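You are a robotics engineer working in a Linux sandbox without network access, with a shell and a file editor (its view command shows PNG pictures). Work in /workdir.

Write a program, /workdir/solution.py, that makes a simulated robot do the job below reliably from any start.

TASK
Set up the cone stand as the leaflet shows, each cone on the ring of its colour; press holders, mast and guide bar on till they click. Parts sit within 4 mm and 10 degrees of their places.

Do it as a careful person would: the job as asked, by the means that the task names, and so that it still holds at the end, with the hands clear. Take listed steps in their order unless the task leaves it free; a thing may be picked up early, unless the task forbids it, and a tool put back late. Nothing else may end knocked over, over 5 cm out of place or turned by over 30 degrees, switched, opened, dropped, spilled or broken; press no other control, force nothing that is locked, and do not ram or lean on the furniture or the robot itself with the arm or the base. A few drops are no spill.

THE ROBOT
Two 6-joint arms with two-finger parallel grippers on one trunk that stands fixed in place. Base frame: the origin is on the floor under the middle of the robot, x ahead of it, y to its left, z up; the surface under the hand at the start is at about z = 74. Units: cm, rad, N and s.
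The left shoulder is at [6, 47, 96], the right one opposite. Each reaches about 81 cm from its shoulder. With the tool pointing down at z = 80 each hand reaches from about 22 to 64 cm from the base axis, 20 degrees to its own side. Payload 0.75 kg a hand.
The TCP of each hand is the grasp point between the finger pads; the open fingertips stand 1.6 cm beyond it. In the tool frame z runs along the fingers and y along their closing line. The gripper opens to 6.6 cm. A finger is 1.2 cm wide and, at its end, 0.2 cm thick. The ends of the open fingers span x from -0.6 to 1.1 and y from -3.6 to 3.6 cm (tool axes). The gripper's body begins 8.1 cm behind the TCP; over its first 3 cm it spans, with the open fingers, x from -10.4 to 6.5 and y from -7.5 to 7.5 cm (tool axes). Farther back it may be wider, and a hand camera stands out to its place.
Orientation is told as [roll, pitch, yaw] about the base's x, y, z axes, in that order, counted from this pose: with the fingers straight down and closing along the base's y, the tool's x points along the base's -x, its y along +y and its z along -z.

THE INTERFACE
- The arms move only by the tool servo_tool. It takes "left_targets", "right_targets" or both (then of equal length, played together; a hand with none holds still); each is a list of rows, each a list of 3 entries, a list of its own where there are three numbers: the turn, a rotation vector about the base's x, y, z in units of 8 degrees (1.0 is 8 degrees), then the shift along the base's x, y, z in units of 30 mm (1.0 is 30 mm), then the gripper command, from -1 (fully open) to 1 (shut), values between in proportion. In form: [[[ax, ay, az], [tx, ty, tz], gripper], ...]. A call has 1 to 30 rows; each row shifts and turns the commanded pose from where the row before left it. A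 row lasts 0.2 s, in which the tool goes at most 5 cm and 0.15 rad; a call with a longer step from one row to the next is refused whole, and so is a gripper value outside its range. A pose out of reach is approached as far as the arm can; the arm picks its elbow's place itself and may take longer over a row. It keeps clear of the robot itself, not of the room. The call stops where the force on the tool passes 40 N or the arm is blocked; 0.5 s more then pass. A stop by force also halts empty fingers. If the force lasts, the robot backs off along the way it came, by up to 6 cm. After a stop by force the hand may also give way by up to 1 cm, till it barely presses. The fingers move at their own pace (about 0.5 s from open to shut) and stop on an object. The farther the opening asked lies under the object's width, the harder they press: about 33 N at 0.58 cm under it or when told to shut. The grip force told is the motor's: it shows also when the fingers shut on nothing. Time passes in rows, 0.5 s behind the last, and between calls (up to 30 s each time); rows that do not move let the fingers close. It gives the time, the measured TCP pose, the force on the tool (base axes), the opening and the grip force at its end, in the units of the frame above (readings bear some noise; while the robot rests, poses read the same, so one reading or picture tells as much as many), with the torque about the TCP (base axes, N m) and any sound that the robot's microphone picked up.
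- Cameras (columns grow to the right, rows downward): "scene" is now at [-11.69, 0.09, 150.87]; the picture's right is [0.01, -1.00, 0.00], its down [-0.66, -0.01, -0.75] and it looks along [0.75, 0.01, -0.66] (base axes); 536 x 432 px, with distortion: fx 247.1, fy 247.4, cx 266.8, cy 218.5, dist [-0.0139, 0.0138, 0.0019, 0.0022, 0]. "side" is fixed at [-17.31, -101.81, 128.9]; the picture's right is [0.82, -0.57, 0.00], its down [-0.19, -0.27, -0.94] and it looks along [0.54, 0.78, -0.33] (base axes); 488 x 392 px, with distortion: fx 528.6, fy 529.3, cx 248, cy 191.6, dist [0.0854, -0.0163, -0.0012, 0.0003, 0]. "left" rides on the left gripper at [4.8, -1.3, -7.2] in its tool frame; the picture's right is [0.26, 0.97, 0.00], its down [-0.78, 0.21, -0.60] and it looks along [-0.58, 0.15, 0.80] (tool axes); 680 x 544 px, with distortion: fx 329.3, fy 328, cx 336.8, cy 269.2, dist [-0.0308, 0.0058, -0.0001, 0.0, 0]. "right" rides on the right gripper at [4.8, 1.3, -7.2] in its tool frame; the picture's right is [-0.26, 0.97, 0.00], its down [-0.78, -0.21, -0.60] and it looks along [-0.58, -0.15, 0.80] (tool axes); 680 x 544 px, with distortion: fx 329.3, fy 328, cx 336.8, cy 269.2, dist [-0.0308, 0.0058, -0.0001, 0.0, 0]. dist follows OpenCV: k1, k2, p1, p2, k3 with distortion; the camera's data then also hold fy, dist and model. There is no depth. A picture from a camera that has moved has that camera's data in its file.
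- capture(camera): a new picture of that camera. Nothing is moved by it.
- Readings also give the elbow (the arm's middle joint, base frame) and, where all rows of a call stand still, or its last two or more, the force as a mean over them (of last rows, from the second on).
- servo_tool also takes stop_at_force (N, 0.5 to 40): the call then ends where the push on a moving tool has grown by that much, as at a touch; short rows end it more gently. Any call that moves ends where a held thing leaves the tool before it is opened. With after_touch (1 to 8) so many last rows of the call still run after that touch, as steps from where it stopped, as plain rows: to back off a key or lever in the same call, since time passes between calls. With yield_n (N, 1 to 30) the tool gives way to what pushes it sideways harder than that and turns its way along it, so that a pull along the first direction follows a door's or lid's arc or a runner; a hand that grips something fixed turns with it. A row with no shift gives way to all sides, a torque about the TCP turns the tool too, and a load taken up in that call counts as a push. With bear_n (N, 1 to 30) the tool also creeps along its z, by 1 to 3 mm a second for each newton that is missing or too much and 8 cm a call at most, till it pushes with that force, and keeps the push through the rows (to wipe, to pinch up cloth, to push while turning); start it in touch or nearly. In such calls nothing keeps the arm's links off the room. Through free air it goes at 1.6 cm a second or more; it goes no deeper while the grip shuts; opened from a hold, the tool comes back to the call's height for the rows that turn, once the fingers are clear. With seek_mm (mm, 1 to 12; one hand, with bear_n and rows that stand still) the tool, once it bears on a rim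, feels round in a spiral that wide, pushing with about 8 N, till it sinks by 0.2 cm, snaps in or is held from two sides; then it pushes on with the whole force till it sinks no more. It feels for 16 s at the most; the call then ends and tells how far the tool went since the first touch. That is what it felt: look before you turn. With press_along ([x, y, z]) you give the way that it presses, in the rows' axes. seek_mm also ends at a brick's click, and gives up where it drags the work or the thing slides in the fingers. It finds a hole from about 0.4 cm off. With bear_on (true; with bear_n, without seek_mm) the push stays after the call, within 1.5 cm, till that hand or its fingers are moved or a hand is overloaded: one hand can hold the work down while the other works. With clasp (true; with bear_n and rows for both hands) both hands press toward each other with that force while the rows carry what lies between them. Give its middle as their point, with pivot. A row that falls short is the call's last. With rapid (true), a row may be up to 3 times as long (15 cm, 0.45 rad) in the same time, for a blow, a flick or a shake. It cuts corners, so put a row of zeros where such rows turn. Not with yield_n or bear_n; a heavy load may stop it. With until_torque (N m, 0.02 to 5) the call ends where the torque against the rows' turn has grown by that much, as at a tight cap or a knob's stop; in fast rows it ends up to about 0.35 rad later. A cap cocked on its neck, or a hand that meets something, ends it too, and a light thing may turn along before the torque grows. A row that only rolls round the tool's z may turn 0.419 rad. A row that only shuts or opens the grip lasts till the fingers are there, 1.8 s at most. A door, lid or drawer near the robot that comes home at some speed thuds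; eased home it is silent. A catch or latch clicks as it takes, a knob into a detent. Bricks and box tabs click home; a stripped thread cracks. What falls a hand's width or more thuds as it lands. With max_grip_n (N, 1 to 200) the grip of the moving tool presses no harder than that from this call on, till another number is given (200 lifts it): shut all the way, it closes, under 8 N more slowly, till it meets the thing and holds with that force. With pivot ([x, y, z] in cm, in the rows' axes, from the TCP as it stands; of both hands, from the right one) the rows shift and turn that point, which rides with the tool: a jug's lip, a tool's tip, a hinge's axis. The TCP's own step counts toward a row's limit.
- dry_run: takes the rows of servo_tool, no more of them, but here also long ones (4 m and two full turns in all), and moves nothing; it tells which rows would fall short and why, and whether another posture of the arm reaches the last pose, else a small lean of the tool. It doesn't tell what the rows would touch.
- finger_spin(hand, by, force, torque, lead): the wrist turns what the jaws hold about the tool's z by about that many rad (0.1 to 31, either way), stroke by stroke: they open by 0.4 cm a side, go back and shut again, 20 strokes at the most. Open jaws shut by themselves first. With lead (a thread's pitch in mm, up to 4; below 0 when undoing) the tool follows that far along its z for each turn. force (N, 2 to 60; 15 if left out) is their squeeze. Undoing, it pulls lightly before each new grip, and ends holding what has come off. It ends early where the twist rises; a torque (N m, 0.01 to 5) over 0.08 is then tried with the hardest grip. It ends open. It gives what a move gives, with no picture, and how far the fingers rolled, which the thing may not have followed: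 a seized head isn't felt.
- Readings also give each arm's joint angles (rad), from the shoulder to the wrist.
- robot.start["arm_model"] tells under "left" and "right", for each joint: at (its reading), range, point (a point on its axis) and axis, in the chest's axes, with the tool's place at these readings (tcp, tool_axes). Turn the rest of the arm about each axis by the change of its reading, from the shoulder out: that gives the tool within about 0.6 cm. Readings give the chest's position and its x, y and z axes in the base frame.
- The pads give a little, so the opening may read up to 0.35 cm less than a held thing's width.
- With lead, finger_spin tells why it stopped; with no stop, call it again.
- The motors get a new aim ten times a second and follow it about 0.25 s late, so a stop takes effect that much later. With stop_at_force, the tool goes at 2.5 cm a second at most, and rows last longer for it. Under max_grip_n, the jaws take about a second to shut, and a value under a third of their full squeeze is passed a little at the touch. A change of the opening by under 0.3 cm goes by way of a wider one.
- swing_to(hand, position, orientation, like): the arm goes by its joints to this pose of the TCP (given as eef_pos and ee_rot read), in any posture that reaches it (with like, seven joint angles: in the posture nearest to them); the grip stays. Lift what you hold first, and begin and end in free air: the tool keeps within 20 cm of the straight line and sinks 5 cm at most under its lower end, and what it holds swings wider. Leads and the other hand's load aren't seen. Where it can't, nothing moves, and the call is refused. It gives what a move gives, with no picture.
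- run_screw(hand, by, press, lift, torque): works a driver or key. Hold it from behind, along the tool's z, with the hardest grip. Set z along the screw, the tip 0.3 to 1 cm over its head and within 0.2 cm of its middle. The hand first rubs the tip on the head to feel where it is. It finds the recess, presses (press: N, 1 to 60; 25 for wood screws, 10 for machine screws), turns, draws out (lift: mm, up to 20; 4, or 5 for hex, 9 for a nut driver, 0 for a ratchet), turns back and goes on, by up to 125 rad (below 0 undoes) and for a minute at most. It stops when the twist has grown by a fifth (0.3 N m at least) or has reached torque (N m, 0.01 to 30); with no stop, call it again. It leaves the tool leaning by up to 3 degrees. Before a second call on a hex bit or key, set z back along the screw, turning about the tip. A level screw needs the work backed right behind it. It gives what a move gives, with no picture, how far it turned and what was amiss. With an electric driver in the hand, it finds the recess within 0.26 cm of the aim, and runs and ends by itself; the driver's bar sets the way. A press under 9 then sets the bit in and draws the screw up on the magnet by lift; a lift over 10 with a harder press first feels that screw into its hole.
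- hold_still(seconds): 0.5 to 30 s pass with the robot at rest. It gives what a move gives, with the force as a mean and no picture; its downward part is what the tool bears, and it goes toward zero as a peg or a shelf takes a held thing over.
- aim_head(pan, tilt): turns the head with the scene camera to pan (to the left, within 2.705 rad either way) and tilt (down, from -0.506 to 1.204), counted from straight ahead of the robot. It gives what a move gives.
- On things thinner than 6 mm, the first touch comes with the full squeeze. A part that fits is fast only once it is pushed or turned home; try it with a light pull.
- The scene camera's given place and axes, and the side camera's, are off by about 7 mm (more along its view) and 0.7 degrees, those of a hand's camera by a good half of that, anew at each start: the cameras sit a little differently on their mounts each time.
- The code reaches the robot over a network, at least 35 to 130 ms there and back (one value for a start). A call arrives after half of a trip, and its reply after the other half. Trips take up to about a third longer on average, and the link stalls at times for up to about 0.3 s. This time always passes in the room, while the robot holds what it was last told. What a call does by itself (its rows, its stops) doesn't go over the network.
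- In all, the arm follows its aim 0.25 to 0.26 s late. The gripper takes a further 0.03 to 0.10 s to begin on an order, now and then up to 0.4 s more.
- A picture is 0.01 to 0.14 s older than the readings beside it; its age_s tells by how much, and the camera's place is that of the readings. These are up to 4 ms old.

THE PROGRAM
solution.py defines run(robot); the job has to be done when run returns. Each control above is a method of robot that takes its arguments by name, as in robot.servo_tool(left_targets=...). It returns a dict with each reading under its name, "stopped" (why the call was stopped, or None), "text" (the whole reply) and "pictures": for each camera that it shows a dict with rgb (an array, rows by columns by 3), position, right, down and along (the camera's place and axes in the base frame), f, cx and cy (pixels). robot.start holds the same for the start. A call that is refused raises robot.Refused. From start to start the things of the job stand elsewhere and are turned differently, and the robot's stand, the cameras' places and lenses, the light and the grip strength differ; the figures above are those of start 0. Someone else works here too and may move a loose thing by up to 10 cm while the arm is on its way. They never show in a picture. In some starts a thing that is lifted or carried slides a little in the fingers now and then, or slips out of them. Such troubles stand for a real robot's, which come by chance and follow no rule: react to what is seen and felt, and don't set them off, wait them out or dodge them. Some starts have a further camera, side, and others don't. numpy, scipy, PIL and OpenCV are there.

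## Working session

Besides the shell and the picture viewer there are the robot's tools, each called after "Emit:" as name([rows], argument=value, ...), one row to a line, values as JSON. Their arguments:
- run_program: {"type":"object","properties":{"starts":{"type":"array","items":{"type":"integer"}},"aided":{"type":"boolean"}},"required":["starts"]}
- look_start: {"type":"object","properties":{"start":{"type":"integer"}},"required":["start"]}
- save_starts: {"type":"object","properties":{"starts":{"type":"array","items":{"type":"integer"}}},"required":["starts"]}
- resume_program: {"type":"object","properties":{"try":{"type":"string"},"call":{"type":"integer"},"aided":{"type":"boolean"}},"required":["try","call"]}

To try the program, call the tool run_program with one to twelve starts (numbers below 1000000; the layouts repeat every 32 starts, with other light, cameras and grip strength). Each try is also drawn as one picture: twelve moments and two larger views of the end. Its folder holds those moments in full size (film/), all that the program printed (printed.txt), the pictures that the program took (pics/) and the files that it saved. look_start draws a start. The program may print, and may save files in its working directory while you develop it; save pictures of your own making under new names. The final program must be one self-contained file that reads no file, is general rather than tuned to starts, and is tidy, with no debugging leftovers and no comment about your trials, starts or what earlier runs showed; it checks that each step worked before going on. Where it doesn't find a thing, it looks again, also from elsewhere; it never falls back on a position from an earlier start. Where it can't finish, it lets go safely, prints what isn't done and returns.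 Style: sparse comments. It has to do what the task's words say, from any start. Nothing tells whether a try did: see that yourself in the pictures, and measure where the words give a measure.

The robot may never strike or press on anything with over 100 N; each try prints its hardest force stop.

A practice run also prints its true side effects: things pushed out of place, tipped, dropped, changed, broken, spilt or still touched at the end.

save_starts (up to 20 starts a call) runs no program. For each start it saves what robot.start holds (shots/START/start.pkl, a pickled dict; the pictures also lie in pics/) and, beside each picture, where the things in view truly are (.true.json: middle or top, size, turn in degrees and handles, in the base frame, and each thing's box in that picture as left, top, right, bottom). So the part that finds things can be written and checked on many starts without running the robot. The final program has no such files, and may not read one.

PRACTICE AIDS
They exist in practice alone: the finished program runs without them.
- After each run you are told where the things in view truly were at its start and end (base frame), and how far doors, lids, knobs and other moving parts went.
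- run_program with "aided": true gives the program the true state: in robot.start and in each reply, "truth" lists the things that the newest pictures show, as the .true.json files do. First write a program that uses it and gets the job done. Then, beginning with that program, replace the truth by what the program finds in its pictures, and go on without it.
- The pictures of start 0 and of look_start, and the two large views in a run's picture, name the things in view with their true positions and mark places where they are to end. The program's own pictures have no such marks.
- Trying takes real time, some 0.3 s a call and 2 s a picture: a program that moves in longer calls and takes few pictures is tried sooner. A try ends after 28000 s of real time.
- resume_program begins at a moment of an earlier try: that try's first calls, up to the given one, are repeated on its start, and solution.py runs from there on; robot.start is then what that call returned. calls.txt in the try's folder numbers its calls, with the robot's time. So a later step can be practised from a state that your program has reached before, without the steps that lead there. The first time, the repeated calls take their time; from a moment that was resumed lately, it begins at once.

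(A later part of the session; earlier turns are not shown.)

```bash
cd /workdir && cat src/d_arm.py src/e_space.py
```

```text
# ---------------------------------------------------------------- arms

UPPER, BEND, FORE, HAND = 30.585, 0.19596, 30.0, 19.97
LOWEST = np.array([-2.9, -1.7, 0.45, -2.97, 0.17, -2.97])
HIGHEST = np.array([2.9, 1.17, 2.95, 2.97, 2.1, 2.97])
STIFFNESS = np.array([70, 250, 290, 40, 110, 20.0])
JITTER = np.array([0.1, 0.12, 0.15, 0.35, 0.3, 0.35]) * DEG
UNSURE_COMMAND = np.r_[[0.5] * 3, [0.7 * DEG] * 3]
OPEN = 6.6
HAND_BODY = [Piece(block(*box), "any") for box in (
    (both(2.2), both(7.5), (-7.3, -10.2)), ((-10.4, 6.5), both(2.4), (-7.5, -13)), (both(3), both(3), (-10, -23)))]


class Trouble(Exception):
    pass


def forward(side, q):
    """Tool poses and elbows, seen from the shoulder, for joint angles q (..., 6)."""
    waist = about(2, side * q[..., 0])
    fore = waist @ about(1, q[..., 1] + q[..., 2])
    elbow = UPPER * (waist @ about(1, q[..., 1] + BEND))[..., 2]
    R = fore @ about(2, side * q[..., 3]) @ about(1, q[..., 4]) @ about(2, side * q[..., 5])
    return pose(elbow + FORE * fore[..., 2] + HAND * R[..., 2], R), elbow


def inverse(side, T):
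    """Joint angles with the wrist bent forward; beyond reach the elbow comes out straight."""
    wrist = T[..., :3, 3] - HAND * T[..., :3, 2]
    heading, span = np.arctan2(wrist[..., 1], wrist[..., 0]), np.linalg.norm(wrist, axis=-1)
    bend = np.arccos(np.clip((span ** 2 - UPPER ** 2 - FORE ** 2) / (2 * UPPER * FORE), -1, 1))
    lean = np.arccos(wrist[..., 2] / span) - np.arctan2(FORE * np.sin(bend), UPPER + FORE * np.cos(bend))
    W = np.swapaxes(about(2, heading) @ about(1, lean + bend), -1, -2) @ T[..., :3, :3]
    return np.stack([side * heading, lean - BEND, bend + BEND, side * np.arctan2(W[..., 1, 2], W[..., 0, 2]),
                     np.arccos(np.clip(W[..., 2, 2], -1, 1)), side * np.arctan2(W[..., 2, 1], -W[..., 2, 0])], -1)


class Errors:
    """One Kalman filter for where the base stands and for what each arm's readings get wrong."""

    # Per arm: joint offsets, the shoulder's shift and lean, the tool's shift, and a rest that holds only nearby.
    ARM = np.r_[np.array([1, 1.5, 1.5, 2, 2.5, 3]) * DEG, 1.3, 1.3, 0.7, [0.15 * DEG] * 2, [0.06] * 3,
                [0.07] * 3, [0.15 * DEG] * 3]
    DRIFT = np.r_[[0.03 * DEG] * 6, [0.02] * 3, [0] * 11]

    def __init__(self):
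        self.x = np.zeros(43)
        self.cov = np.diag(np.r_[0, 0, 0, self.ARM, self.ARM] ** 2)

    def frame(self):
        return pose([self.x[0], self.x[1], BASE_Z], about(2, self.x[2]))

    def place_base(self, T, shift, twist):
        self.x[:3] = T[0, 3], T[1, 3], np.arctan2(T[1, 0], T[0, 0])
        self.doubt_base(shift, twist)

    def doubt_base(self, shift, twist):
        self.cov[:3, :3] += np.diag([shift, shift, twist * DEG]) ** 2

    def moved_far(self, arm):
        rest = arm.slots[14:]
        self.x[rest], self.cov[rest], self.cov[:, rest] = 0, 0, 0
        self.cov[rest, rest] = self.ARM[14:] ** 2
        self.cov[arm.slots, arm.slots] += self.DRIFT ** 2

    def slopes(self, arm, seen):
        """How far the base, at that pose in the tool frame, is from its place, and how that depends on the state."""
        miss, H = between(self.frame(), arm.tool() @ seen), np.zeros((6, len(self.x)))
        for i in np.r_[:3, arm.slots]:
            self.x[i] += 1e-4
            H[:, i] = (between(self.frame(), arm.tool() @ seen) - miss) * 1e4
            self.x[i] -= 1e-4
        return miss, H

    def base_cov(self, arm):
        _, H = self.slopes(arm, inv(arm.tool()) @ self.frame())
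        return H @ self.cov @ H.T

    def learn(self, arm, base, doubt):
        seen, before = inv(arm.tool()) @ base, self.x.copy()
        for _ in range(3):
            miss, H = self.slopes(arm, seen)
            miss = miss + H @ (before - self.x)
            weight = np.linalg.inv(H @ self.cov @ H.T + doubt)
            gain = self.cov @ H.T @ weight
            self.x = before - gain @ miss
        if miss @ weight @ miss > 50:
            self.x = before
            return False
        self.cov = self.cov - gain @ H @ self.cov
        return True


def hand_balls(side, gap):
    """Balls that fill the hand; the last column is the room that each wants beyond its radius."""
    finger = np.array([[x, y + gap / 2, z, r, room] for z, xs, y, r, room in (
        (1.35, (0.05, 0.55), 0.13, 0.27, 0), (0.7, (-0.15, 0.6), 0.33, 0.38, 0), (-0.1, (-0.35, 0.65), 0.55, 0.5, 0.05),
        (-1.2, (-0.6, 0.7), 0.85, 0.65, 0.1), (-2.5, (-0.9, 0.8), 1.2, 0.85, 0.2), (-4, (-1.3, 1.1), 1.55, 1.05, 0.3),
        (-6, (-1.8, 0, 1.9), 1.75, 1.3, 0.4)) for x in xs])
    body = [[0, y, -8.9, 2.0, 0.5] for y in (-6, -3, 0, 3, 6)] + [[0, 0, z, 3.4, 0.7] for z in (-13, -17, -21)]
    cameras = [[5.4, 1.3 * side, -8.1, 1.7, 0.4], [3.3, 0, -9.5, 1.7, 0.4], [-8.2, 0, -11.2, 3, 0.4], [-5, 0, -11.5, 3, 0.4]]
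    return np.r_[finger, finger * [1, -1, 1, 1, 1], cameras, body]


class Arm:
    """One arm. Joint angles are as read; poses are true ones, by errors learnt from views of the base."""

    def __init__(self, robot, name, errors):
        self.robot, self.name, self.side = robot, name, 1 if name == "right" else -1
        self.shoulder = np.array(robot.start["chest position"], float) + [5.99, -47.0 * self.side, 0]
        self.errors, self.slots = errors, np.arange(20) + (23 if self.side > 0 else 3)
        self.sag, self.play = np.zeros(6), np.array([0.1, 0.85, 0.5, 0.25, 0.2, 0.2]) * DEG
        self.drive_cov = np.diag(np.r_[UNSURE_COMMAND, [0.3 * DEG] * 6, [0.2 * DEG] * 6]) ** 2
        self.opening = OPEN
        self.heard = []
        self.read(robot.start)
        self.aim = self.q.copy()
        self.gain = 1.0
        self.mount = self.other = self.load = self.stopped = None

    def read(self, reply):
        R = Rotation.from_euler("xyz", reply[self.name + "_ee_rot"]).as_matrix() @ np.diag([-1.0, 1, -1])
        self.told = pose(reply[self.name + "_eef_pos"], R)
        coarse = np.delete(reply[self.name + "_joint angles"], 2)
        fine = inverse(self.side, shifted(self.told, -self.shoulder))
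        self.q = coarse + np.clip((fine - coarse) / 2, -0.06 * DEG, 0.06 * DEG)
        self.gap = reply[self.name + "_finger_gap"]

    @property
    def span(self):
        return max(self.gap, self.opening)

    def corrections(self):
        e = self.errors.x[self.slots]
        return e[:6], pose(self.shoulder + e[6:9], turn(np.r_[e[9:11], 0])), pose(e[11:14] + e[14:17], turn(e[17:]))

    def tool(self, q=None):
        offsets, foot, tip = self.corrections()
        return foot @ forward(self.side, (self.q if q is None else q) + offsets)[0] @ tip

    frame = tool

    def solve(self, T):
        offsets, foot, tip = self.corrections()
        return inverse(self.side, inv(foot) @ T @ inv(tip)) - offsets

    def ease(self, q):
        """How far (1 at most) joint angles are from a limit, a straight elbow and a straight wrist."""
        true = q + self.corrections()[0]
        room = np.minimum(np.minimum(q, true) - LOWEST, HIGHEST - q)
        return np.minimum(room.min(-1) / 0.35, 1)

    def balls(self, q, gap, grip=None, shell=None):
        """Centres (poses, balls, 3) and radii of the balls that fill the arm and what it carries."""
        offsets, foot, _ = self.corrections()
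        T, hand = self.tool(q), hand_balls(self.side, gap)
        points, radii = hand[:, :3], hand[:, 3] + hand[:, 4]
        if shell is not None:
            points, radii = np.r_[points, apply(inv(grip), shell[:, :3])], np.r_[radii, shell[:, 3]]
        elbow = apply(foot, forward(self.side, q + offsets)[1])
        wrist = T[:, :3, 3] - HAND * T[:, :3, 2]
        links = [elbow + k * (wrist - elbow) for k in np.linspace(0, 0.85, 6)] + [(elbow + foot[:3, 3]) / 2]
        return np.concatenate([apply(T, points), np.stack(links, 1)], 1), np.r_[radii, 6.5, 6.5, 5, 4.5, 4.5, 4.5, 5]

    def cover(self):
        """Pieces, in the tool frame, that may hide things from the other hand's camera."""
        return finger_model(self.gap)[1] + HAND_BODY

    def rows_for(self, aims, opening):
        rows, last = [], self.aim
        for aim in aims:
            for parts in range(1, 40):
                T, _ = forward(self.side, np.linspace(last, aim, parts + 1) - self.sag)
                steps = np.array([between(a, b) for a, b in zip(T, T[1:])])
                if (np.linalg.norm(steps.reshape(-1, 2, 3), axis=2) < [4.6, 0.14]).all():
                    break
            for step, q in zip(steps, np.linspace(last, aim, parts + 1)[1:]):
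                rows.append(([list(step[3:] / (8 * DEG)), list(step[:3] / 3), 1 - opening / (OPEN / 2)], q))
            last = aim
        return rows

    def send(self, aims, **options):
        """Plays joint aims. False if the arm was stopped or fell short."""
        rows = self.rows_for(aims, self.opening)
        for first in range(0, len(rows), 30):
            part = rows[first:first + 30]
            reply = self.robot.servo_tool(**{self.name + "_targets": [row for row, _ in part]}, **options)
            self.hear(reply)
            self.aim = part[-1][1]
            self.stopped = reply["stopped"]
            if self.stopped or any("out of reach" in key for key in reply):
                self.hear(self.robot.hold_still(seconds=1.5))
                self.aim = self.q.copy()
                self.drive_cov[:6, :6] += np.diag(UNSURE_COMMAND) ** 2
                return False
        return True

    def hear(self, reply):
        self.read(reply)
        self.other.read(reply)
        self.heard += [str(reply["heard"])] if reply.get("heard") else []

    def follow(self, path, free=True, **options):
        """Moves through joint waypoints, aiming past them by each joint's play, and eases off at the end."""
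        aims, last, start, way = [], self.q, self.q, np.zeros(6)
        for q in path:
            way = np.where(np.abs(q - last) > JITTER / 3, np.sign(q - last), way)
            if not aims:
                aims.append(last + way * self.play)
            aims.append(q + way * self.play)
            last = q
        if not self.send(aims + [aims[-1], aims[-1], last], **options):
            return False
        travel = np.abs(self.q - start).max()
        self.drive_cov += np.diag(np.repeat([0, 0.005 * travel + 0.03 * DEG, 0.003 * travel + 0.01 * DEG], 6)) ** 2
        if free and way.any():
            self.learn_drive(self.q - last, way)
        return True

    def learn_drive(self, miss, way):
        """A Kalman step for where the commanded pose truly stands, and for each joint's sag and play."""
        command = np.linalg.solve(self.jacobian(), block_diag(np.eye(3), self.told[:3, :3]))
        H = np.c_[command, np.eye(6), -np.diag(way)][way != 0]
        gain = self.drive_cov @ H.T @ np.linalg.inv(H @ self.drive_cov @ H.T + np.diag(JITTER[way != 0]) ** 2)
        offset, sag, play = (gain @ miss[way != 0]).reshape(3, 6)
        self.aim, self.sag = self.aim + command @ offset + sag, self.sag + sag
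        self.play = np.clip(self.play + play, 0, 2 * DEG)
        self.drive_cov = self.drive_cov - gain @ H @ self.drive_cov

    def jacobian(self):
        T = self.tool()
        return np.stack([between(T, self.tool(self.q + 1e-5 * e)) for e in np.eye(6)], 1) * 1e5

    def push(self, q, force, point):
        """Aims so far past the joints q that the hand, if held up there, bears straight down on the point."""
        strain = self.jacobian().T @ np.r_[EZ, np.cross(point - self.tool()[:3, 3], EZ)] * -force / 100 / STIFFNESS
        aim = q + strain + np.clip(2 * strain, -self.play, self.play)
        return self.send(list(np.linspace(self.aim, aim, 4)[1:]) + [aim])

    def line(self, goal, pace, start=None):
        """Joint waypoints along the straight way to a pose, pace cm apart."""
        start = self.tool() if start is None else start
        way = between(start, goal)
        count = int(max(np.linalg.norm(way[:3]) / pace, np.linalg.norm(way[3:]) / (0.04 * pace))) + 1
        return self.solve(np.array([nudge(start, way * k / count) for k in range(1, count + 1)]))

    def settle(self, goal, within, tries=3):
        """Corrects the hand's place till the readings show it there; gives what is left (cm)."""
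        for left in range(tries, -1, -1):
            miss = between(self.tool(), goal)
            miss = np.linalg.norm(miss[:3]) + 6 * np.linalg.norm(miss[3:])
            if miss < within or not left or not self.follow([self.solve(goal)]):
                return miss

    def grip(self, opening, **options):
        self.opening = opening
        self.send([self.aim] * 3, **options)

    def capture(self):
        view = View(self.robot.capture(camera=self.name)["pictures"][self.name], self.gain)
        view.T = self.mount
        view.paint(view.blocked, finger_model(self.gap)[1], np.eye(4))
        view.blocked = cv2.dilate(view.blocked, np.ones((7, 7), np.uint8))
        view.T = self.tool() @ self.mount
        return view


# ---------------------------------------------------------------- free space

FAR = 3.0
TABLE = [Solid(both(300), both(300), (0, TABLE_Z))]
TRUNK = [Solid((-80, 18.5), both(70), (60, 83.5))] + [frustum(11, 8, 83, 97, y, 6) for y in both(47)]
WALL = [Solid(both(200), (69, 200), both(200))]
UNKNOWN = ([Solid(both(300), both(300), (0, BOARD_Z + 11))], pose())


def distances(bodies, P, reach):
    """Distance from each point to the nearest body (solids, pose), where that is under reach."""
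    flat, reach = P.reshape(-1, 3), np.broadcast_to(reach, P.shape[:-1]).ravel()
    out = reach.copy()
    low, high = flat.min(0) - reach.max(), flat.max(0) + reach.max()
    for solids, T in bodies:
        middles, halves = apply(T, [s.middle for s in solids]), np.array([s.half for s in solids]) @ np.abs(T[:3, :3]).T
        least, most = (middles - halves).min(0) - 0.5, (middles + halves).max(0) + 0.5
        if (least > high).any() or (most < low).any():
            continue
        near = np.flatnonzero(flat[:, 2] - reach < most[2])
        near = near[(np.maximum(least - flat[near], flat[near] - most).max(1) < reach[near])]
        if len(near):
            local = apply(inv(T), flat[near])
            out[near] = np.minimum(out[near], np.min([s.distance(local) for s in solids], 0))
    return out.reshape(P.shape[:-1])


def apart(A, radii, B, others):
    """Least gap between each set of balls in A (sets, balls, 3) and the balls B."""
    flat = A.reshape(-1, 3)
    squares = (flat ** 2).sum(1)[:, None] - 2 * flat @ B.T + (B ** 2).sum(1)
    return ((np.sqrt(np.maximum(squares, 0)) - others).min(1).reshape(A.shape[:-1]) - radii).min(-1)


def stretch(a, b, step):
    return np.linspace(a, b, int(np.abs(b - a).max() / step) + 2)


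class Room:
    """What stands where, and ways through it."""

    def __init__(self, errors, parts):
        self.errors, self.parts = errors, parts
        self.board = self.leaflet = None
        self.unsure = True
        self.random = np.random.default_rng(0)

    def obstacles(self, without=()):
        """What stands on the table and the board."""
        if self.board is None:
            return [([Solid((55, 150), both(60), (0, 101))], pose())]
        fixed = [(RESTS, self.board), (LEAFLET_SOLIDS, self.leaflet), (BASE_SOLIDS, self.errors.frame())]
        return fixed + [(p.kind.solids, p.T) for p in self.parts if p.known and p not in without]

    def bodies(self, without=(), wary=False):
        """Everything solid; if wary, also the space in which a missing part may be."""
        furniture = [] if self.board is None else [([BOARD_SOLID], self.board), (WALL, self.board)]
        return [(TABLE, pose()), (TRUNK, pose())] + furniture + self.obstacles(without) + [UNKNOWN] * bool(wary and self.unsure)

    def ground(self, P):
        """Height of the table, the board or the base under points."""
        over = lambda T, solid: (np.abs(apply(inv(T), P)[..., :2]) < solid.half[:2]).all(-1)
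        return np.select([over(self.errors.frame(), BASE_SOLIDS[0]), over(self.board, BOARD_SOLID)], [BASE_Z, BOARD_Z], TABLE_Z)

    def clearance(self, arm, q, gap, bodies, grip=None, shell=None, other=None):
        """Room (cm, FAR at most) round the arm at each row of q; other is the other arm's balls."""
        P, radii = arm.balls(q, gap, grip, shell)
        room = (distances(bodies, P, radii + FAR) - radii).min(1)
        return room if other is None else np.minimum(room, apart(P, radii, *other))

    def standing(self, arm, q=None):
        P, radii = arm.balls((arm.q if q is None else q)[None], arm.gap)
        return P[0], radii

    def route(self, arm, goal, margin):
        """Joint waypoints to goal that keep the margin, except where the two ends have less."""
        load, other, ends = arm.load, self.standing(arm.other), np.array([arm.q, goal])
        grip, shell = (inv(load.local), load.kind.shell) if load else (None, None)
        bodies = self.bodies([load], self.clearance(arm, ends, arm.span, [UNKNOWN], grip, shell).min() > 0)
        room = lambda q: self.clearance(arm, q, arm.span, bodies, grip, shell, other)
        marks = lambda q: arm.balls(q, arm.gap, grip, shell)[0][:, ::6]
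        end_room, end_marks = room(ends), marks(ends)

        def free(q):
            away = np.linalg.norm(marks(q)[:, None] - end_marks, axis=-1).min(-1)
            return room(q) >= np.minimum((end_room - 0.3 + 0.2 * away).min(1), margin)

        exits = arm.solve(np.concatenate([shifted(backed(arm.tool(ends), d * back), d * np.array(way)) for d in (4, 9, 15)
                                          for back, way in ((1, (0, 0, 0)), (0, EZ), (0.7, 0.7 * EZ), (0, (-0.8, 0, 0.6)))]))
        nodes, blocked, open_ways = ends, [], set()
        for width in (0, 0.15, 0.3, 0.5, 0.8):
            if width:
                share = self.random.uniform(-0.1, 1.1, (160, 1)).clip(0, 1)
                q = ends[0] + share * (ends[1] - ends[0]) + width * self.random.normal(size=(160, 6)) * [0.6, 1, 1, 1, 1, 1]
                q = np.r_[exits, q] if len(nodes) == 2 else q
                q = q[(arm.ease(q) > 0) & (q[:, 2] > LOWEST[2] + 0.1 * margin)]
                nodes = np.r_[nodes, q[free(q)][:55]] if len(q) else nodes
            spots = np.c_[marks(nodes).reshape(len(nodes), -1) / 3, 6 * nodes]
            cost = np.linalg.norm(spots[:, None] - spots, axis=-1) + 3
            for _ in range(60):
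                for a, b in blocked:
                    cost[a, b] = cost[b, a] = np.inf
                before = dijkstra(cost, indices=1, return_predecessors=True)[1]
                if before[0] < 0:
                    break
                chain = [0]
                while chain[-1] != 1:
                    chain.append(before[chain[-1]])
                for a, b in zip(chain, chain[1:]):
                    if (a, b) not in open_ways and not free(stretch(nodes[a], nodes[b], 0.025)).all():
                        blocked.append((a, b))
                        break
                    open_ways.add((a, b))
                else:
                    return nodes[chain]
        return None
```

```bash
cd /workdir && cat src/f_plan.py src/g_find.py
```

```text
# ---------------------------------------------------------------- choosing grips and viewpoints

BACK = 7.0
PARKED = np.array([0.0, -0.35, 1.75, 0.0, 1.5, 0.0])


def backed(T, d):
    return T @ pose(-d * EZ)


def best_first(scores, count):
    """Indices of the highest finite scores."""
    order = np.argsort(-scores, axis=None)[:count]
    return [np.unravel_index(i, scores.shape) for i in order if np.isfinite(scores.flat[i])]


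def rate_stops(room, arm, tools, gap, bodies, lift, back=BACK, slack=0.0):
    """Scores tool poses that the open hand comes to, or leaves, along its fingers; it must also reach lift higher."""
    shape, tools = tools.shape[:-2], tools.reshape(-1, 4, 4)
    stops = arm.solve(np.array([tools, backed(tools, back * 0.4), backed(tools, back), shifted(tools, lift * EZ)]))
    ease = arm.ease(stops).min(0) + slack
    good = np.flatnonzero((ease > 0) & (np.abs(stops - stops[0]).max((0, 2)) < 0.7))
    clear = np.full(len(tools), 1.0)
    for q, wanted in zip(stops, (0, 0.1, 0.4)):
        if len(good):
            clear[good] = np.minimum(clear[good], room.clearance(arm, q[good], gap, bodies) - wanted + 1.5 * slack)
            good = good[clear[good] > 0]
    scores = np.full(len(tools), -np.inf)
    scores[good] = np.sqrt(ease[good]) + 2 * np.sqrt(clear[good]) - 0.1 * np.abs(stops[0, good, 3])
    return scores.reshape(shape)


def rate_picks(room, arm, part):
    """Scores, by grip and turn, for taking a part from where it lies."""
    kind = part.kind
    tools = part.T @ kind.turns @ (kind.grips @ pose(-0.4 * ~kind.firm[:, None] * EZ))[:, None]
    scores = rate_stops(room, arm, tools, kind.wide, room.bodies(), 4.5)
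    if scores.max() < 0.7:
        scores = rate_stops(room, arm, tools, kind.wide, room.bodies(), 4.5, slack=0.2) - 2
    return scores + kind.likings[:, None] / 2


def rate_seats(room, arm, part, seat, more=()):
    """Scores, by grip and turn, for lowering a part into a seat and letting go of it."""
    kind = part.kind
    bodies = room.bodies([part]) + [(kind.solids, seat), *more]
    scores = rate_stops(room, arm, seat @ kind.turns @ kind.grips[:, None], kind.narrow, bodies, kind.entry + 2.2, 4.5)
    return scores + np.where(kind.firm, kind.likings / 2, -np.inf)[:, None]


def best_turn(room, arm, part, seat):
    """The turn in which the part, as it is held now, goes best into the seat; None if in none."""
    kind = part.kind
    tools = seat @ kind.turns @ inv(part.local)
    for slack in (0, 0.2):
        scores = rate_stops(room, arm, tools, kind.narrow, room.bodies([part]), kind.entry + 2.2, 4.5, slack)
        if np.isfinite(scores).any():
            return kind.turns[scores.argmax()]
    return None


def plan_handover(room, giver, part, held, wishes):
    """Where to hold a part out and how the other hand takes it: (score, giver's joints, grip, turn), or None.

    held is the giver's grip, wishes are scores for the taker's grips."""
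    kind, taker = part.kind, giver.other
    turns = np.arange(0, len(kind.turns), 1 + kind.round)
    pairs = np.array([(g, t) for g, in best_first(wishes, 600 // len(turns)) for t in turns]).reshape(-1, 2)
    if not len(pairs):
        return None
    grips = kind.turns[pairs[:, 1]] @ kind.grips[pairs[:, 0]]
    mine, theirs = (hand_balls(arm.side, kind.wide) for arm in (giver, taker))
    gaps = np.min([apart(apply(backed(grips, d), theirs[:, :3]), theirs[:, 3] + theirs[:, 4],
                         apply(held, mine[:, :3]), mine[:, 3] + mine[:, 4]) for d in (0, 3)], 0)
    own = np.min([distances([(kind.solids, pose())], apply(backed(grips, d), theirs[:, :3]), 9) - theirs[:, 3] - theirs[:, 4]
                  for d in (0, 3)], (0, 2))
    worth = np.where((gaps > 0.5) & (own > 0.1), wishes[pairs[:, 0]] + np.minimum(gaps, 2.5) / 2, -np.inf)
    chosen = [i for i, in best_first(worth, 60)]
    if not chosen:
        return None
    pairs, grips, worth = pairs[chosen], grips[chosen], worth[chosen]

    base = room.errors.frame()[:3, 3]
    spots = np.c_[room.random.uniform(max(base[0] - 21, 27), base[0] - 3, 2500), room.random.uniform(-14, 14, 2500),
                  room.random.uniform(90, 106, 2500)]
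    R = Rotation.from_quat(room.random.normal(size=(2500, 4))).as_matrix()
    stations = pose(spots - R @ kind.middle, R)
    q = giver.solve(stations @ held)
    ease = np.minimum(giver.ease(q), giver.ease(giver.solve(backed(stations @ held, 5))))
    stations, q, ease, spots = (a[ease > 0.3] for a in (stations, q, ease, spots))
    if not len(q):
        return None
    bodies = room.bodies([part])
    clear = room.clearance(giver, q, kind.wide, bodies, held, kind.shell)
    tools = stations[:, None] @ grips
    taking = np.minimum(taker.ease(taker.solve(tools)), taker.ease(taker.solve(backed(tools, BACK))))
    scores = worth + taking + (ease - spots[:, 2] / 20 + 4.5 - 0.15 * np.abs(q[:, 3]))[:, None]
    for s, g in best_first(np.where((taking > 0.3) & (clear > 2.2)[:, None], scores, -np.inf), 40):
        there = room.standing(giver, q[s])
        stops = taker.solve(np.array([backed(tools[s, g], d) for d in (0, 3, BACK)]))
        arms = apart(*(a[:, -12:] if a.ndim > 1 else a[-12:] for a in taker.balls(stops, kind.wide)), *there)
        if np.ptp(stops, axis=0).max() < 0.7 and arms.min() > 1.5 \
                and room.clearance(taker, stops, kind.wide, bodies).min() > 2:
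            return scores[s, g], q[s], pairs[g, 0], pairs[g, 1]
    return None


def plan_rests(room, arm, part, taker, lean):
    """Poses, best first, in which the held part can be put down in a free place, within the taker's reach."""
    kind, count = part.kind, 6000
    rests = np.array([R for R, _ in kind.rests if abs(R[2, 2]) > 0.99 or abs(R[2, 2]) < 0.3])
    upright = rests[:, 2, 2] > 0.99
    spin = room.random.integers(2, size=count) * np.pi if kind is BAR_KIND else room.random.uniform(0, 2 * np.pi, count)
    odds = np.where(upright, 1 / max(upright.sum(), 1), 0.5 / len(rests))
    R = rests[room.random.choice(len(rests), count, p=odds / odds.sum())] @ about(2, spin)
    R = Rotation.from_rotvec(lean * unit(room.random.normal(size=(count, 3)))).as_matrix() @ R
    T = pose(apply(room.board, room.random.uniform([-14, -42, 0], [14, 42, 0], (count, 3))) - R @ kind.middle, R)
    P = apply(T, np.concatenate([piece.points[::2] for piece in part.pieces]))
    T[:, 2, 3] += room.ground(P[:, 0]) - P[..., 2].min(1)
    T = T[arm.ease(arm.solve(T @ inv(part.local))) > 0.1][:700]
    if not len(T):
        return []
    P = apply(T, kind.shell[:, :3])
    level = np.ptp([room.ground(P + d) for d in ring(1.5, n=4)], axis=(0, 2)) == 0
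    free = distances(room.obstacles([part]), P, 5).min(1)
    scores = rate_stops(room, arm, T @ inv(part.local), kind.narrow, room.bodies([part]), 4, 4.5)
    far = np.maximum(np.linalg.norm(P.mean(1) - taker.shoulder, axis=1) - 58, 0)
    scores = np.where(level & (free > 2), scores + free / 3 + 2 * T[:, 2, 2] - far / 4, -np.inf)
    return [T[i] for i, in best_first(scores, 14)]


def plan_view(room, arm, points, distance, along, insist=1.0, later=None):
    """Joints from which the hand camera sees the points, from about that far and along about that direction.

    later are joints that the other arm will go to meanwhile."""
    target, eye = points.mean(0), arm.mount[:3, 3]
    sight = arm.mount[:3, :3] @ unit(np.array([0, -0.3, 1]))
    heading, tilt, roll, scale = (a.ravel() for a in np.meshgrid(
        np.arange(0, 360, 15), np.arange(0, 91, 15), (0, 60, -60, 120, -120, 180), (0.85, 1, 1.25, 1.6)))
    R = about(2, heading * DEG) @ about(1, np.pi - tilt * DEG) @ about(2, roll * DEG)
    tools = pose(target - (R @ (eye + (distance * scale)[:, None] * sight)[..., None])[..., 0], R)
    q = arm.solve(tools)
    scores = np.minimum(arm.ease(q), 0.6) + 2 * insist * (R @ sight) @ unit(along) - 2 * np.abs(np.log(scale))
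    scores = np.where(arm.ease(q) > 0.1, scores - 0.08 * np.abs(q - arm.q).sum(1), -np.inf)
    chosen = [i for i, in best_first(scores, 500)]
    if not chosen:
        return None
    tools, q, scores = tools[chosen], q[chosen], scores[chosen]
    other = room.standing(arm.other)
    clear = np.minimum(room.clearance(arm, q, arm.span, room.bodies(wary=later is None), other=other),
                       room.clearance(arm, q, arm.span, [], other=room.standing(arm.other, later)))
    if clear.max() < 1.5:
        return None
    tools, q, scores = (a[clear >= min(clear.max(), 2.2)] for a in (tools, q, scores))
    local, eyes = apply(inv(tools), points), apply(tools, [eye])
    C = apply(inv(arm.mount), local)
    seen = (np.abs(C[..., :2]) < C[..., 2:] * [0.9, 0.7]).all(-1)
    for piece in finger_model(arm.span)[1]:
        seen &= ~piece.hides(eye, local.reshape(-1, 3), 0.2).reshape(seen.shape)
    rays = points[:, None] + unit(eyes - points)[:, :, None] * np.r_[1.8:8:1.0, 8.5:0.8 * distance:1.5][:, None]
    seen &= distances(room.bodies(), rays, 0.5).min(-1) > 0.05
    seen &= apart(rays.reshape(seen.size, -1, 3), 0, other[0], other[1] - 0.3).reshape(seen.shape) > 0
    return q[np.argmax(scores + 5 * seen.mean(1))]


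# ---------------------------------------------------------------- finding things anywhere in a picture

BOARD_COLOUR = np.array([175, 140, 106])
LACKS = {"yellow": (-0.15, -0.05, 1), "green": (1, 0.5, 0.92), "red": (0.15, 0.93, 1), "blue": (1, 0.58, 0.08)}


def grown(mask, pixels):
    return cv2.dilate(mask, cv2.getStructuringElement(cv2.MORPH_ELLIPSE, (2 * int(pixels) + 1,) * 2))


def likeness_at(view, look, X):
    uv = view.project(X)
    return sample(view.likeness(look), uv) * view.open_at(uv)


def guess_base(view):
    """The pose in which the base's four colour rings, each with white round it, best match the picture."""
    step = 0.4
    xs, ys = np.arange(24, 82, step), np.arange(-45, 45, step)
    grid = np.stack([*np.meshgrid(xs, ys, indexing="ij"), np.full((len(xs), len(ys)), BASE_Z)], -1)
    plan, radius = np.log(sample(view.rgb, view.project(grid)) + 6), np.hypot(*np.mgrid[-11:12, -11:12]) * step

    def mean(image, inner, outer):
        band = ((radius > inner) & (radius < outer)).astype(np.float32)
        return cv2.filter2D(image, -1, band / band.sum())

    lack = mean(plan, 3.7, 4.4) - mean(plan, 2.4, 3.1)
    white = mean(likeness_at(view, "white", grid), 3.7, 4.4) * soft(np.linalg.norm(lack, axis=-1), 0.02, 0.15)
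    rings = {colour: white * soft(unit(lack) @ unit(np.array(LACKS[colour])), 0.85, 0.97) for colour in COLOURS}
    best = 1.1, None
    for yaw in np.arange(-180, 180, 2) * DEG:
        total = sum(np.roll(rings[colour], np.round([y * np.sin(yaw) / step, -y * np.cos(yaw) / step]).astype(int), (0, 1))
                    for colour, y in PIN_Y.items())
        total = cv2.GaussianBlur(total, (0, 0), 1.5)
        if total.max() > best[0]:
            best = total.max(), pose(grid.reshape(-1, 3)[total.argmax()], about(2, yaw))
    return best[1]


def colour_gain(view, board):
    """Gains that give the bare board its usual colour in this camera."""
    uv = view.project(apply(board, block(np.arange(-13, 14.0), np.r_[-29:-16, 17:30], [0])))
    uv = uv[view.open_at(uv)]
    if len(uv) < 100:
        return view.gain
    colours = sample(view.rgb, uv[None])[0]
    colours = colours[np.abs(np.log(colours + 6) - np.median(np.log(colours + 6), 0)).max(1) < 0.2]
    return view.gain * BOARD_COLOUR / np.median(colours, 0) if len(colours) > 60 else view.gain


def find_board(view, base):
    """The board that the base stands on."""
    T = base @ pose([-5.5, 0, BOARD_Z - BASE_Z])
    fit = fit_model([view], BOARD, T, spread((2, 2, 0.05), (0.1, 0.1, 3)), [(BASE_BODY, base)], (12, 8, 5, 3, 2))
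    return fit.T if fit.support > 0.6 and np.linalg.norm(between(T, fit.T)[:3]) > 2 else T


def find_leaflet(view, board):
    """The leaflet's pose, by its white face against the table."""
    x, y, yaw = (a.ravel() for a in np.meshgrid(np.arange(12, 45, 1.5), np.arange(-30, 31, 1.5), np.arange(-40, 41, 5) * DEG))
    T = board @ pose(np.c_[x, y, np.full(len(x), TABLE_Z - BOARD_Z)], about(2, yaw) @ about(1, LEAFLET_LEAN))
    rim = lambda d: np.r_[block([0], np.linspace(-18, 18, 7), (d, 29.7 - d)), block([0], both(21 - d), (4, 11, 18, 25))]
    inside, outside = (likeness_at(view, "white", apply(T, rim(d))).mean(1) for d in (1, -2))
    best = np.argmax(inside - outside)
    if inside[best] - outside[best] < 0.2:
        raise Trouble("the leaflet wasn't found")
    return fit_model([view], LEAFLET, T[best], spread((2, 2, 0.1), (0.3, 1, 5)), (), (6, 4, 2)).T


def filled(view, pieces, T, others):
    """How much of a model's visible face has its look."""
    X, _, K = outline(view, pieces, T, others)
    shares = []
    for k in np.unique(K):
        look = pieces[k].look
        if look in COLOURS + ("dark",):
            inner = apply(T, 0.6 * X[K == k] + 0.4 * pieces[k].points.mean(0))
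            inner = inner[in_sight(view, inner, [([p for p in pieces if p.look != look], T), *others])]
            shares += list(sample(view.likeness(look), view.project(inner)[None])[0]) if len(inner) else []
    return np.mean(shares) if len(shares) > 8 else 0.5


def marked(view, pieces, T):
    """From -1 to 1: whether the holes that face the camera show."""
    shown = []
    for piece in pieces:
        if piece.look == "darker":
            middle = piece.points.mean(0)
            inner, outer = (view.project(apply(T, middle + k * (piece.points - middle))) for k in (0.5, 1.25 + 0.3 / np.ptp(piece.points[:, 0])))
            if unit(view.eye - apply(T, middle)) @ T[:3, :3] @ piece.facing > 0.3 and view.open_at(outer).all():
                inner, outer = (sample(view.likeness("level"), uv[None]).mean() for uv in (inner, outer))
                shown.append(2 * soft(outer - inner, 0.05, 0.3) - 1)
    return np.mean(shown) if shown else 0.0


def resting(room, part, R, eye, sight):
    """The pose with this turn in which the part has its middle on a line of sight and lies on the ground."""
    P, height = (np.concatenate([p.points for p in part.pieces]) - part.kind.middle) @ R.T, BOARD_Z + 2
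    for _ in range(3):
        middle = eye + sight * (height - eye[2]) / min(sight[2], -1e-3)
        height = (room.ground(middle + P) - P[:, 2]).max()
    middle = eye + sight * (height - eye[2]) / min(sight[2], -1e-3)
    return pose(middle - R @ part.kind.middle, R)


def match_shape(view, room, part, evidence, spot):
    """The poses, with their likings, in which a part that rests near a spot best covers the evidence."""
    kind = part.kind
    body = [p for p in part.pieces if p.facing is None and p.look != "grey"]
    small, cut = view.patch(spot, 1.05 * kind.length + 1, min(45 / kind.length + 1.5, 7))
    evidence = cut(evidence)
    placed = lambda R, pixel: resting(room, part, R, view.eye, small.rays(pixel)[0])

    def match(R, liking, pixel):
        shape = cv2.erode(small.paint(small.blank(), body, placed(R, pixel)), np.ones((2, 2)))
        u, v, w, h = cv2.boundingRect(shape)
        if not w:
            return -np.inf, 0, R, liking, pixel
        sums = cv2.matchTemplate(evidence, shape[v:v + h, u:u + w].astype(np.float32), cv2.TM_CCORR)
        _, most, _, at = cv2.minMaxLoc(sums)
        return most * liking, most / shape.sum(), R, liking, pixel + np.array(at) - [u, v]

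    score, chosen = lambda trial: trial[0], []
    for trial in sorted((match(R, liking, small.project(spot)) for R, liking in kind.rests), key=score, reverse=True):
        if len(chosen) < 5 and all(kind.differ(trial[2], other[2]) > 0.24 for other in chosen):
            chosen.append(trial)
    chosen = [max((match(about(2, a * DEG) @ R, liking, pixel) for a in (-3.5, -1.7, 0, 1.7, 3.5)), key=score)
              for _, _, R, liking, pixel in chosen]
    most = max(map(score, chosen))
    return [(placed(R, pixel), liking) for covered, share, R, liking, pixel in chosen if covered > 0.7 * most and share > 0.25]


def find_part(view, room, part, others, unseen, count=1):
    """Fits of a part wherever it lies in the picture, best first. unseen masks what tells nothing."""
    kind, found = part.kind, []
    evidence = (view.likeness(part.look) * 1.7 - 0.7) * (unseen == 0)
    scale = view.K[0, 0] / (view.eye[2] - BOARD_Z)
    peaks = cv2.GaussianBlur(evidence, (0, 0), kind.width * scale / 4)
    for _ in range(count + 3):
        _, most, _, at = cv2.minMaxLoc(peaks)
        if most < 0.25 or sum(fit.support > 0.65 for fit in found) >= count:
            break
        fits = []
        for T, liking in match_shape(view, room, part, evidence, view.at_height(at, BOARD_Z + kind.width / 2)[0]):
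            cov = moved_cov(np.linalg.inv(spread((1, 1, 0.4 if kind.round else 1), 7)), -T[:3, :3] @ kind.middle)
            fit = fit_model([view], part.pieces, T, np.linalg.inv(cov), others, (np.clip(scale, 4, 14), 5, 3, 2, 2))
            if fit.count > 12 and fit.support > 0.45 and filled(view, part.pieces, fit.T, others) > 0.45:
                fits.append(((fit.support + 0.1 * marked(view, part.pieces, fit.T)) * liking * fit.count ** 0.3, fit))
        cv2.circle(peaks, at, int(max(kind.width, 5) * scale * 0.6), 0, -1)
        if fits:
            found.append(max(fits, key=lambda pair: pair[0])[1])
            taken = grown(view.paint(view.blank(), part.pieces, found[-1].T), 0.5 * scale + 1) > 0
            peaks[taken], evidence[taken] = 0, np.minimum(evidence[taken], 0)
    return sorted(found, key=lambda fit: -fit.support * fit.count ** 0.3)


def find_clues(view, unseen):
    """Points on the table round each patch that is unlike wood, the largest patch first."""
    odd = cv2.morphologyEx(((view.likeness("odd") > 0.5) & (unseen == 0)).astype(np.uint8), cv2.MORPH_CLOSE, np.ones((3, 3)))
    _, labels, stats, _ = cv2.connectedComponentsWithStats(odd)
    clues = []
    for k in 1 + np.argsort(-stats[1:, cv2.CC_STAT_AREA]):
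        pixels = np.argwhere(labels == k)[:, ::-1]
        if len(pixels) >= 14:
            clues.append(view.at_height(pixels[np.random.default_rng(0).permutation(len(pixels))[:24]], BOARD_Z + 2))
    return clues
```

```bash
cd /workdir && cat src/h_job.py
```

```text
# ---------------------------------------------------------------- seeing and moving

class Rig:
    """Both arms with their cameras, and what they know of the room."""

    def __init__(self, robot):
        self.robot, self.errors = robot, Errors()
        self.left, self.right = self.arms = [Arm(robot, name, self.errors) for name in ("left", "right")]
        self.left.other, self.right.other, self.right.heard = self.right, self.left, self.left.heard
        self.holders = [Part("a holder", HOLDER_KIND, HOLDER, "dark") for _ in COLOURS]
        self.cones = [Part(f"the {colour} cone", CONE_KIND, cone_model(colour), colour) for colour in COLOURS]
        self.mast, self.bar = Part("the mast", MAST_KIND, MAST, "steel"), Part("the guide bar", BAR_KIND, BAR, "dark")
        self.parts = self.holders + self.cones + [self.mast, self.bar]
        self.room = Room(self.errors, self.parts)
        self.head_error, self.head_gain = pose(), 1.0
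        self.base_touched = self.base_lost = False

    def lose(self, part):
        for arm in self.arms:
            if arm.load is part:
                arm.load = None
        part.forget()
        self.room.unsure = True

    def hiders(self, arm, parts):
        return [(p.pieces, p.T) for p in parts if p.known] + [(a.cover(), a.tool()) for a in self.arms if a is not arm]

    def around(self, part, arm=None):
        """The models that may hide some of a part from that arm's camera."""
        return self.hiders(arm, [p for p in self.parts if p is not part]) + [(BASE + BASE_BODY, self.errors.frame())]

    def stand(self):
        """The base and what is fitted to it, as one model."""
        return BASE + [piece.moved(p.local, 0.15) for p in self.holders + self.cones if p.fitted
                       for piece in p.pieces if piece.look != "grey"]

    def unseen(self, view, arm, look):
        """Masks what is no table, or shows something known that might be taken for a part of that look."""
        mask = view.blank()
        alike = [p for p in BASE if p.look in (look, "any", "darker")] + BASE_BODY * (look in ("steel", "odd"))
        things = [(alike, self.errors.frame()), (LEAFLET, self.room.leaflet), (PLATFORM, self.head_error)]
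        for pieces, T in things + [(p.pieces, p.T) for p in self.parts if p.known]:
            view.paint(mask, pieces, T)
        for a in self.arms:
            for centre, radius in list(zip(*self.room.standing(a)))[-7 if a is arm else 0:]:
                if view.depth(centre) > radius:
                    at, size = view.project(centre).clip(-9e3, 9e3), (radius + 1) * view.K[0, 0] / view.depth(centre)
                    cv2.circle(mask, at.astype(int).tolist(), int(size), 1, -1)
        pixels = np.stack(np.meshgrid(np.arange(0, view.width, 4), np.arange(0, view.height, 4)), -1)
        x, y, _ = apply(inv(self.room.board), view.at_height(pixels, TABLE_Z)).T
        beside = ((x < -19.3) | (x > 60) | (np.abs(y) > 67)).astype(np.uint8).reshape(pixels.shape[:2])
        beside = cv2.resize(beside, None, fx=4, fy=4)[:view.height, :view.width]
        return grown(mask, 0.3 * view.K[0, 0] / (view.eye[2] - BOARD_Z) + 1.5) | view.blocked | beside

    def shift_room(self, D):
        """Keeps the room in step with a better idea of where the untouched base stands."""
        self.room.board, self.room.leaflet, self.head_error = D @ self.room.board, D @ self.room.leaflet, D @ self.head_error
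        for part in self.parts:
            if part.loose:
                part.put(D @ part.T)

    def sight_base(self, arm, view):
        """Learns from the base in a hand's picture. None if too little of it should show."""
        B, model = self.errors.frame(), self.stand()
        others = self.hiders(arm, [p for p in self.parts if not (p.fitted and p.kind.round)])
        X = outline(view, model, B, others)[0]
        if len(X) < 60:
            return None
        cov = moved_cov(self.errors.base_cov(arm), B[:3, :3] @ X.mean(0))
        reach = np.clip(3 * np.sqrt(np.trace(cov[:3, :3])) * view.K[0, 0] / view.depth(apply(B, X.mean(0))), 6, 75)
        for reach in (reach, 50) if reach < 30 else (reach,):
            start = best_shift(view, model, B, others, reach) if reach > 8 else B
            steps = (20, 14, 9, 5, 3, 2, 2) if reach > 20 else (7, 4, 2, 2)
            fit = fit_model([view], model, start, spread(2, 4), others, steps, B)
            if fit.support > 0.55 and fit.count > 45:
                doubt = 2 * np.linalg.inv(fit.info) + moved_cov(np.linalg.inv(spread(0.025, 0.12)), -B[:3, :3] @ X.mean(0))
                learnt = self.errors.learn(arm, fit.T, doubt)
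                if not learnt and fit.support > 0.7 and fit.count > 100:
                    self.base_touched = True
                    self.errors.doubt_base(1.5, 5)
                    self.errors.moved_far(arm)
                    learnt = self.errors.learn(arm, fit.T, doubt)
                if not self.base_touched:
                    self.shift_room(self.errors.frame() @ inv(B))
                view.T = arm.tool() @ arm.mount
                return learnt
        self.base_lost = self.base_lost or (len(X) > 250 and fit.support < 0.35)
        return False

    def measure(self, part, view, arm, doubts, needed=0.45):
        """Fits a part, allowing for ever more doubt (cm, degrees). None if too little of it should show."""
        T, others = part.T, self.around(part, arm)
        pieces = UPRIGHT_MAST if part is self.mast and T[2, 2] > 0.9 else part.pieces
        X = outline(view, pieces, T, others)[0]
        if len(X) < 25:
            return None
        axes, lever, best = np.kron(np.eye(2), T[:3, :3]), X.mean(0), Fit(T, None)
        for shift, twist in doubts:
            cov = part.cov + moved_cov(np.linalg.inv(spread(shift, twist)), -lever)
            reach = 2 * np.sqrt(np.trace(moved_cov(cov, lever)[:3, :3])) * view.K[0, 0] / view.depth(apply(T, lever))
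            fit = search_model(view, pieces, T, np.linalg.inv(axes @ cov @ axes.T), others, np.clip(reach, 4, 60))
            if fit.support > best.support + 0.08 and filled(view, pieces, fit.T, others) > 0.4:
                best = fit
            if best.support > 0.7:
                break
        if best.support < needed or best.count < 18:
            if part.loose and len(X) > 40 and filled(view, pieces, T, others) < 0.2:
                self.lose(part)
            return False
        part.put(best.T, part.bearer)
        part.cov = axes.T @ np.linalg.inv(best.info) @ axes
        return True

    def look(self, arm, *wanted):
        """Takes a hand's picture and learns from it; its found tells which parts were about where expected."""
        view = arm.capture()
        view.base, view.found = self.sight_base(arm, view), {}
        for part in self.parts:
            if part.known and part.bearer is arm:
                view.found[part] = self.measure(part, view, arm, [(0.05, 0.7), (0.3, 4), (0.8, 12)])
            elif part.known and (part in wanted or part.bearer is arm.other):
                view.found[part] = self.measure(part, view, arm, [(0.3, 2), (0.9, 10)])
            elif part.loose and view.depth(part.middle) < 35:
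                view.found[part] = self.measure(part, view, arm, [(0.25 if view.base else 0.5, 1.5)])
        return view

    def check(self, arm, went):
        if arm.load and arm.gap < 0.25:
            part = arm.load
            self.lose(part)
            raise Trouble(f"{part.name} slipped out of the hand")
        if not went:
            raise Trouble(f"the {arm.name} arm was stopped: {arm.stopped or 'out of reach'}")

    def travel(self, arm, goal, tries=2):
        if arm.ease(goal) < -0.3:
            raise Trouble(f"the {arm.name} arm can't reach")
        for margin in (2.0, 1.3, 0.7):
            chain = self.room.route(arm, goal, margin)
            if chain is not None:
                break
        else:
            raise Trouble(f"no free way for the {arm.name} arm")
        path = []
        for a, b in zip(chain, chain[1:]):
            count = int(np.abs((b - a) * [1.5, 1.5, 1.2, 0.8, 0.8, 0.6]).max() / (0.07 if arm.load else 0.1)) + 3
            ramp = np.cumsum(np.minimum(np.minimum(np.arange(count), np.arange(count)[::-1]) + 1, 3))
            path += list(a + (b - a) * (ramp / ramp[-1])[:, None])
        went = arm.follow(path)
        if np.abs(chain[-1] - chain[0]).max() > 0.12:
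            self.errors.moved_far(arm)
        if not (went or arm.stopped) and tries:
            return self.travel(arm, goal, tries - 1)
        self.check(arm, went)

    def slide(self, arm, *goals, pace=1.2, **options):
        """Goes along straight lines through the poses."""
        path = np.concatenate([arm.line(b, pace, a) for a, b in zip((None,) + goals, goals)])
        if arm.ease(path).min() < min(arm.ease(arm.q), -0.25) - 0.05 or np.abs(np.diff(path, axis=0)).max(initial=0) > 0.5:
            raise Trouble(f"the {arm.name} arm can't reach")
        self.check(arm, arm.follow(path, **options))

    def park(self, arm):
        if np.abs(arm.q - PARKED).max() > 0.1:
            arm.opening = 0 if arm.load else OPEN
            self.travel(arm, PARKED)

    def viewpoint(self, arm, points, distance, along, insist=1.0, later=None):
        arm.opening = 0 if arm.load else OPEN
        q = plan_view(self.room, arm, points, distance, np.array(along, float), insist, later)
        if q is None:
            raise Trouble(f"no place for the {arm.name} camera")
        return q

    def view(self, arm, points, distance, along, *wanted):
        self.travel(arm, self.viewpoint(arm, points, distance, along))
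        return self.look(arm, *wanted)

    def calibrate(self, arm):
        """Finds how the hand's camera truly sits, trying again before another background if need be."""
        pic = self.robot.start.get("pictures", {}).get(arm.name)
        for waist in (0.3, 0, 0.6, None):
            view = View(pic or self.robot.capture(camera=arm.name)["pictures"][arm.name])
            arm.mount, support = find_mount(view, arm.told, arm.gap)
            if support > 0.6 or waist is None:
                break
            pic = None
            self.travel(arm, PARKED + [waist, 0, 0, 0, 0, 0])

    def overview(self, tilt=0.88):
        """The head camera's picture, with the arms out of the way."""
        for arm in self.arms[::-1]:
            self.park(arm)
        self.robot.aim_head(pan=0, tilt=tilt)
        view = View(self.robot.capture(camera="scene")["pictures"]["scene"], self.head_gain)
        view.T = self.head_error @ view.read
        return view

    def find_base(self):
        """Finds the base anywhere, and at first the board and the leaflet too; then both hands look at it."""
        for tilt in (0.88, 0.7, 1.05):
            view = self.overview(tilt)
            B = guess_base(view)
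            if B is not None:
                break
        else:
            raise Trouble("the base wasn't found")
        B = fit_model([view], BASE, B, spread((1, 1, 0.05), (0.1, 0.1, 3)), (), (3, 2, 2)).T
        self.errors.place_base(B, 1.5, 1.5)
        if self.room.board is None:
            board = find_board(view, B)
            self.head_gain = colour_gain(view, board)
            self.room.leaflet, self.room.board = find_leaflet(view.regained(self.head_gain), board), board
        else:
            self.base_touched = True
        self.base_lost, seen = False, 0
        for arm in self.arms:
            self.park(arm.other)
            for middle, distance, along in ((-9, 30, (0.3, 0.2 * arm.side, -1)), (-7, 19, (0.5, arm.side, -0.75))):
                points = np.concatenate([ring(3, 0, arm.side * middle + y, 5) for y in both(0.15 * distance)])
                view = self.view(arm, apply(self.errors.frame(), points), distance, along)
                seen += bool(view.base)
                if distance > 25:
                    arm.gain = colour_gain(view, self.room.board)
                    self.identify(view.regained(arm.gain), arm)
        if seen < 2:
            self.base_lost = True
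            raise Trouble("the hands didn't see the base")

    def identify(self, view, arm):
        """Finds, in a hand's picture, the missing parts that it shows whole."""
        glimpsed = view.blank()
        for group in [[cone] for cone in self.cones] + [self.holders, [self.bar], [self.mast]]:
            missing = [part for part in group if not part.known]
            if not missing:
                continue
            part = missing[0]
            unseen = self.unseen(view, arm, part.look) | grown(glimpsed, 4)
            for fit in find_part(view, self.room, part, self.around(part, arm), unseen, len(missing)):
                P = apply(fit.T, part.kind.shell[:, :3])
                shown = view.open_at(view.project(P), 6)
                whole = shown.mean() > 0.95 if part.kind.round else shown.mean() > 0.75 and shown[[0, 19]].all()
                if missing and whole and fit.support > 0.55 and fit.count > 22 and view.depth(P).mean() < 55:
                    missing[0].put(fit.T)
                    missing.pop(0).blur(0.35, 4)
                view.paint(glimpsed, part.pieces, fit.T)
        self.room.unsure = self.room.unsure and not all(part.known for part in self.parts)

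    def search(self, needed):
        """Looks for missing parts where the head camera shows something, and for needed ones all over the table."""
        scene = self.overview()
        for attempt, (distance, lean) in enumerate(((28, 0.15), (22, -0.3), (33, 0.4))):
            self.room.unsure = True
            looked = np.zeros((1, 3))
            for _ in range(14):
                if all(part.known for part in (needed if attempt else self.parts)):
                    break
                clues = find_clues(scene, self.unseen(scene, None, "odd"))
                if attempt == 2:
                    clues += [apply(self.room.board, ring(9, 1, y, 8) + x * EX) for y in (40, 14, -14, -40) for x in (-8, 14)]
                clues = [c for c in clues if np.linalg.norm(looked - c.mean(0), axis=1).min() > 3]
                if not clues:
                    break
                middle = self.errors.x[1]
                last = self.left if np.abs(self.left.q - PARKED).max() > 0.1 else self.right
                clue = next((c for c in clues if (c[:, 1].mean() - middle) * last.side < 8), clues[0])
                arm = last if (clue[:, 1].mean() - middle) * last.side < 8 else last.other
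                looked = np.r_[looked, [clue.mean(0)]]
                self.park(arm.other)
                points = np.r_[clue, 1.3 * clue - 0.3 * clue.mean(0), ring(4, n=8) + clue.mean(0)]
                arm.opening = OPEN
                q = plan_view(self.room, arm, points, distance, np.array([lean, 0.2 * arm.side, -1]))
                if q is not None:
                    self.travel(arm, q)
                    self.identify(self.look(arm), arm)
        self.room.unsure = False
        for part in needed:
            if not part.known:
                raise Trouble(f"{part.name} wasn't found")
```

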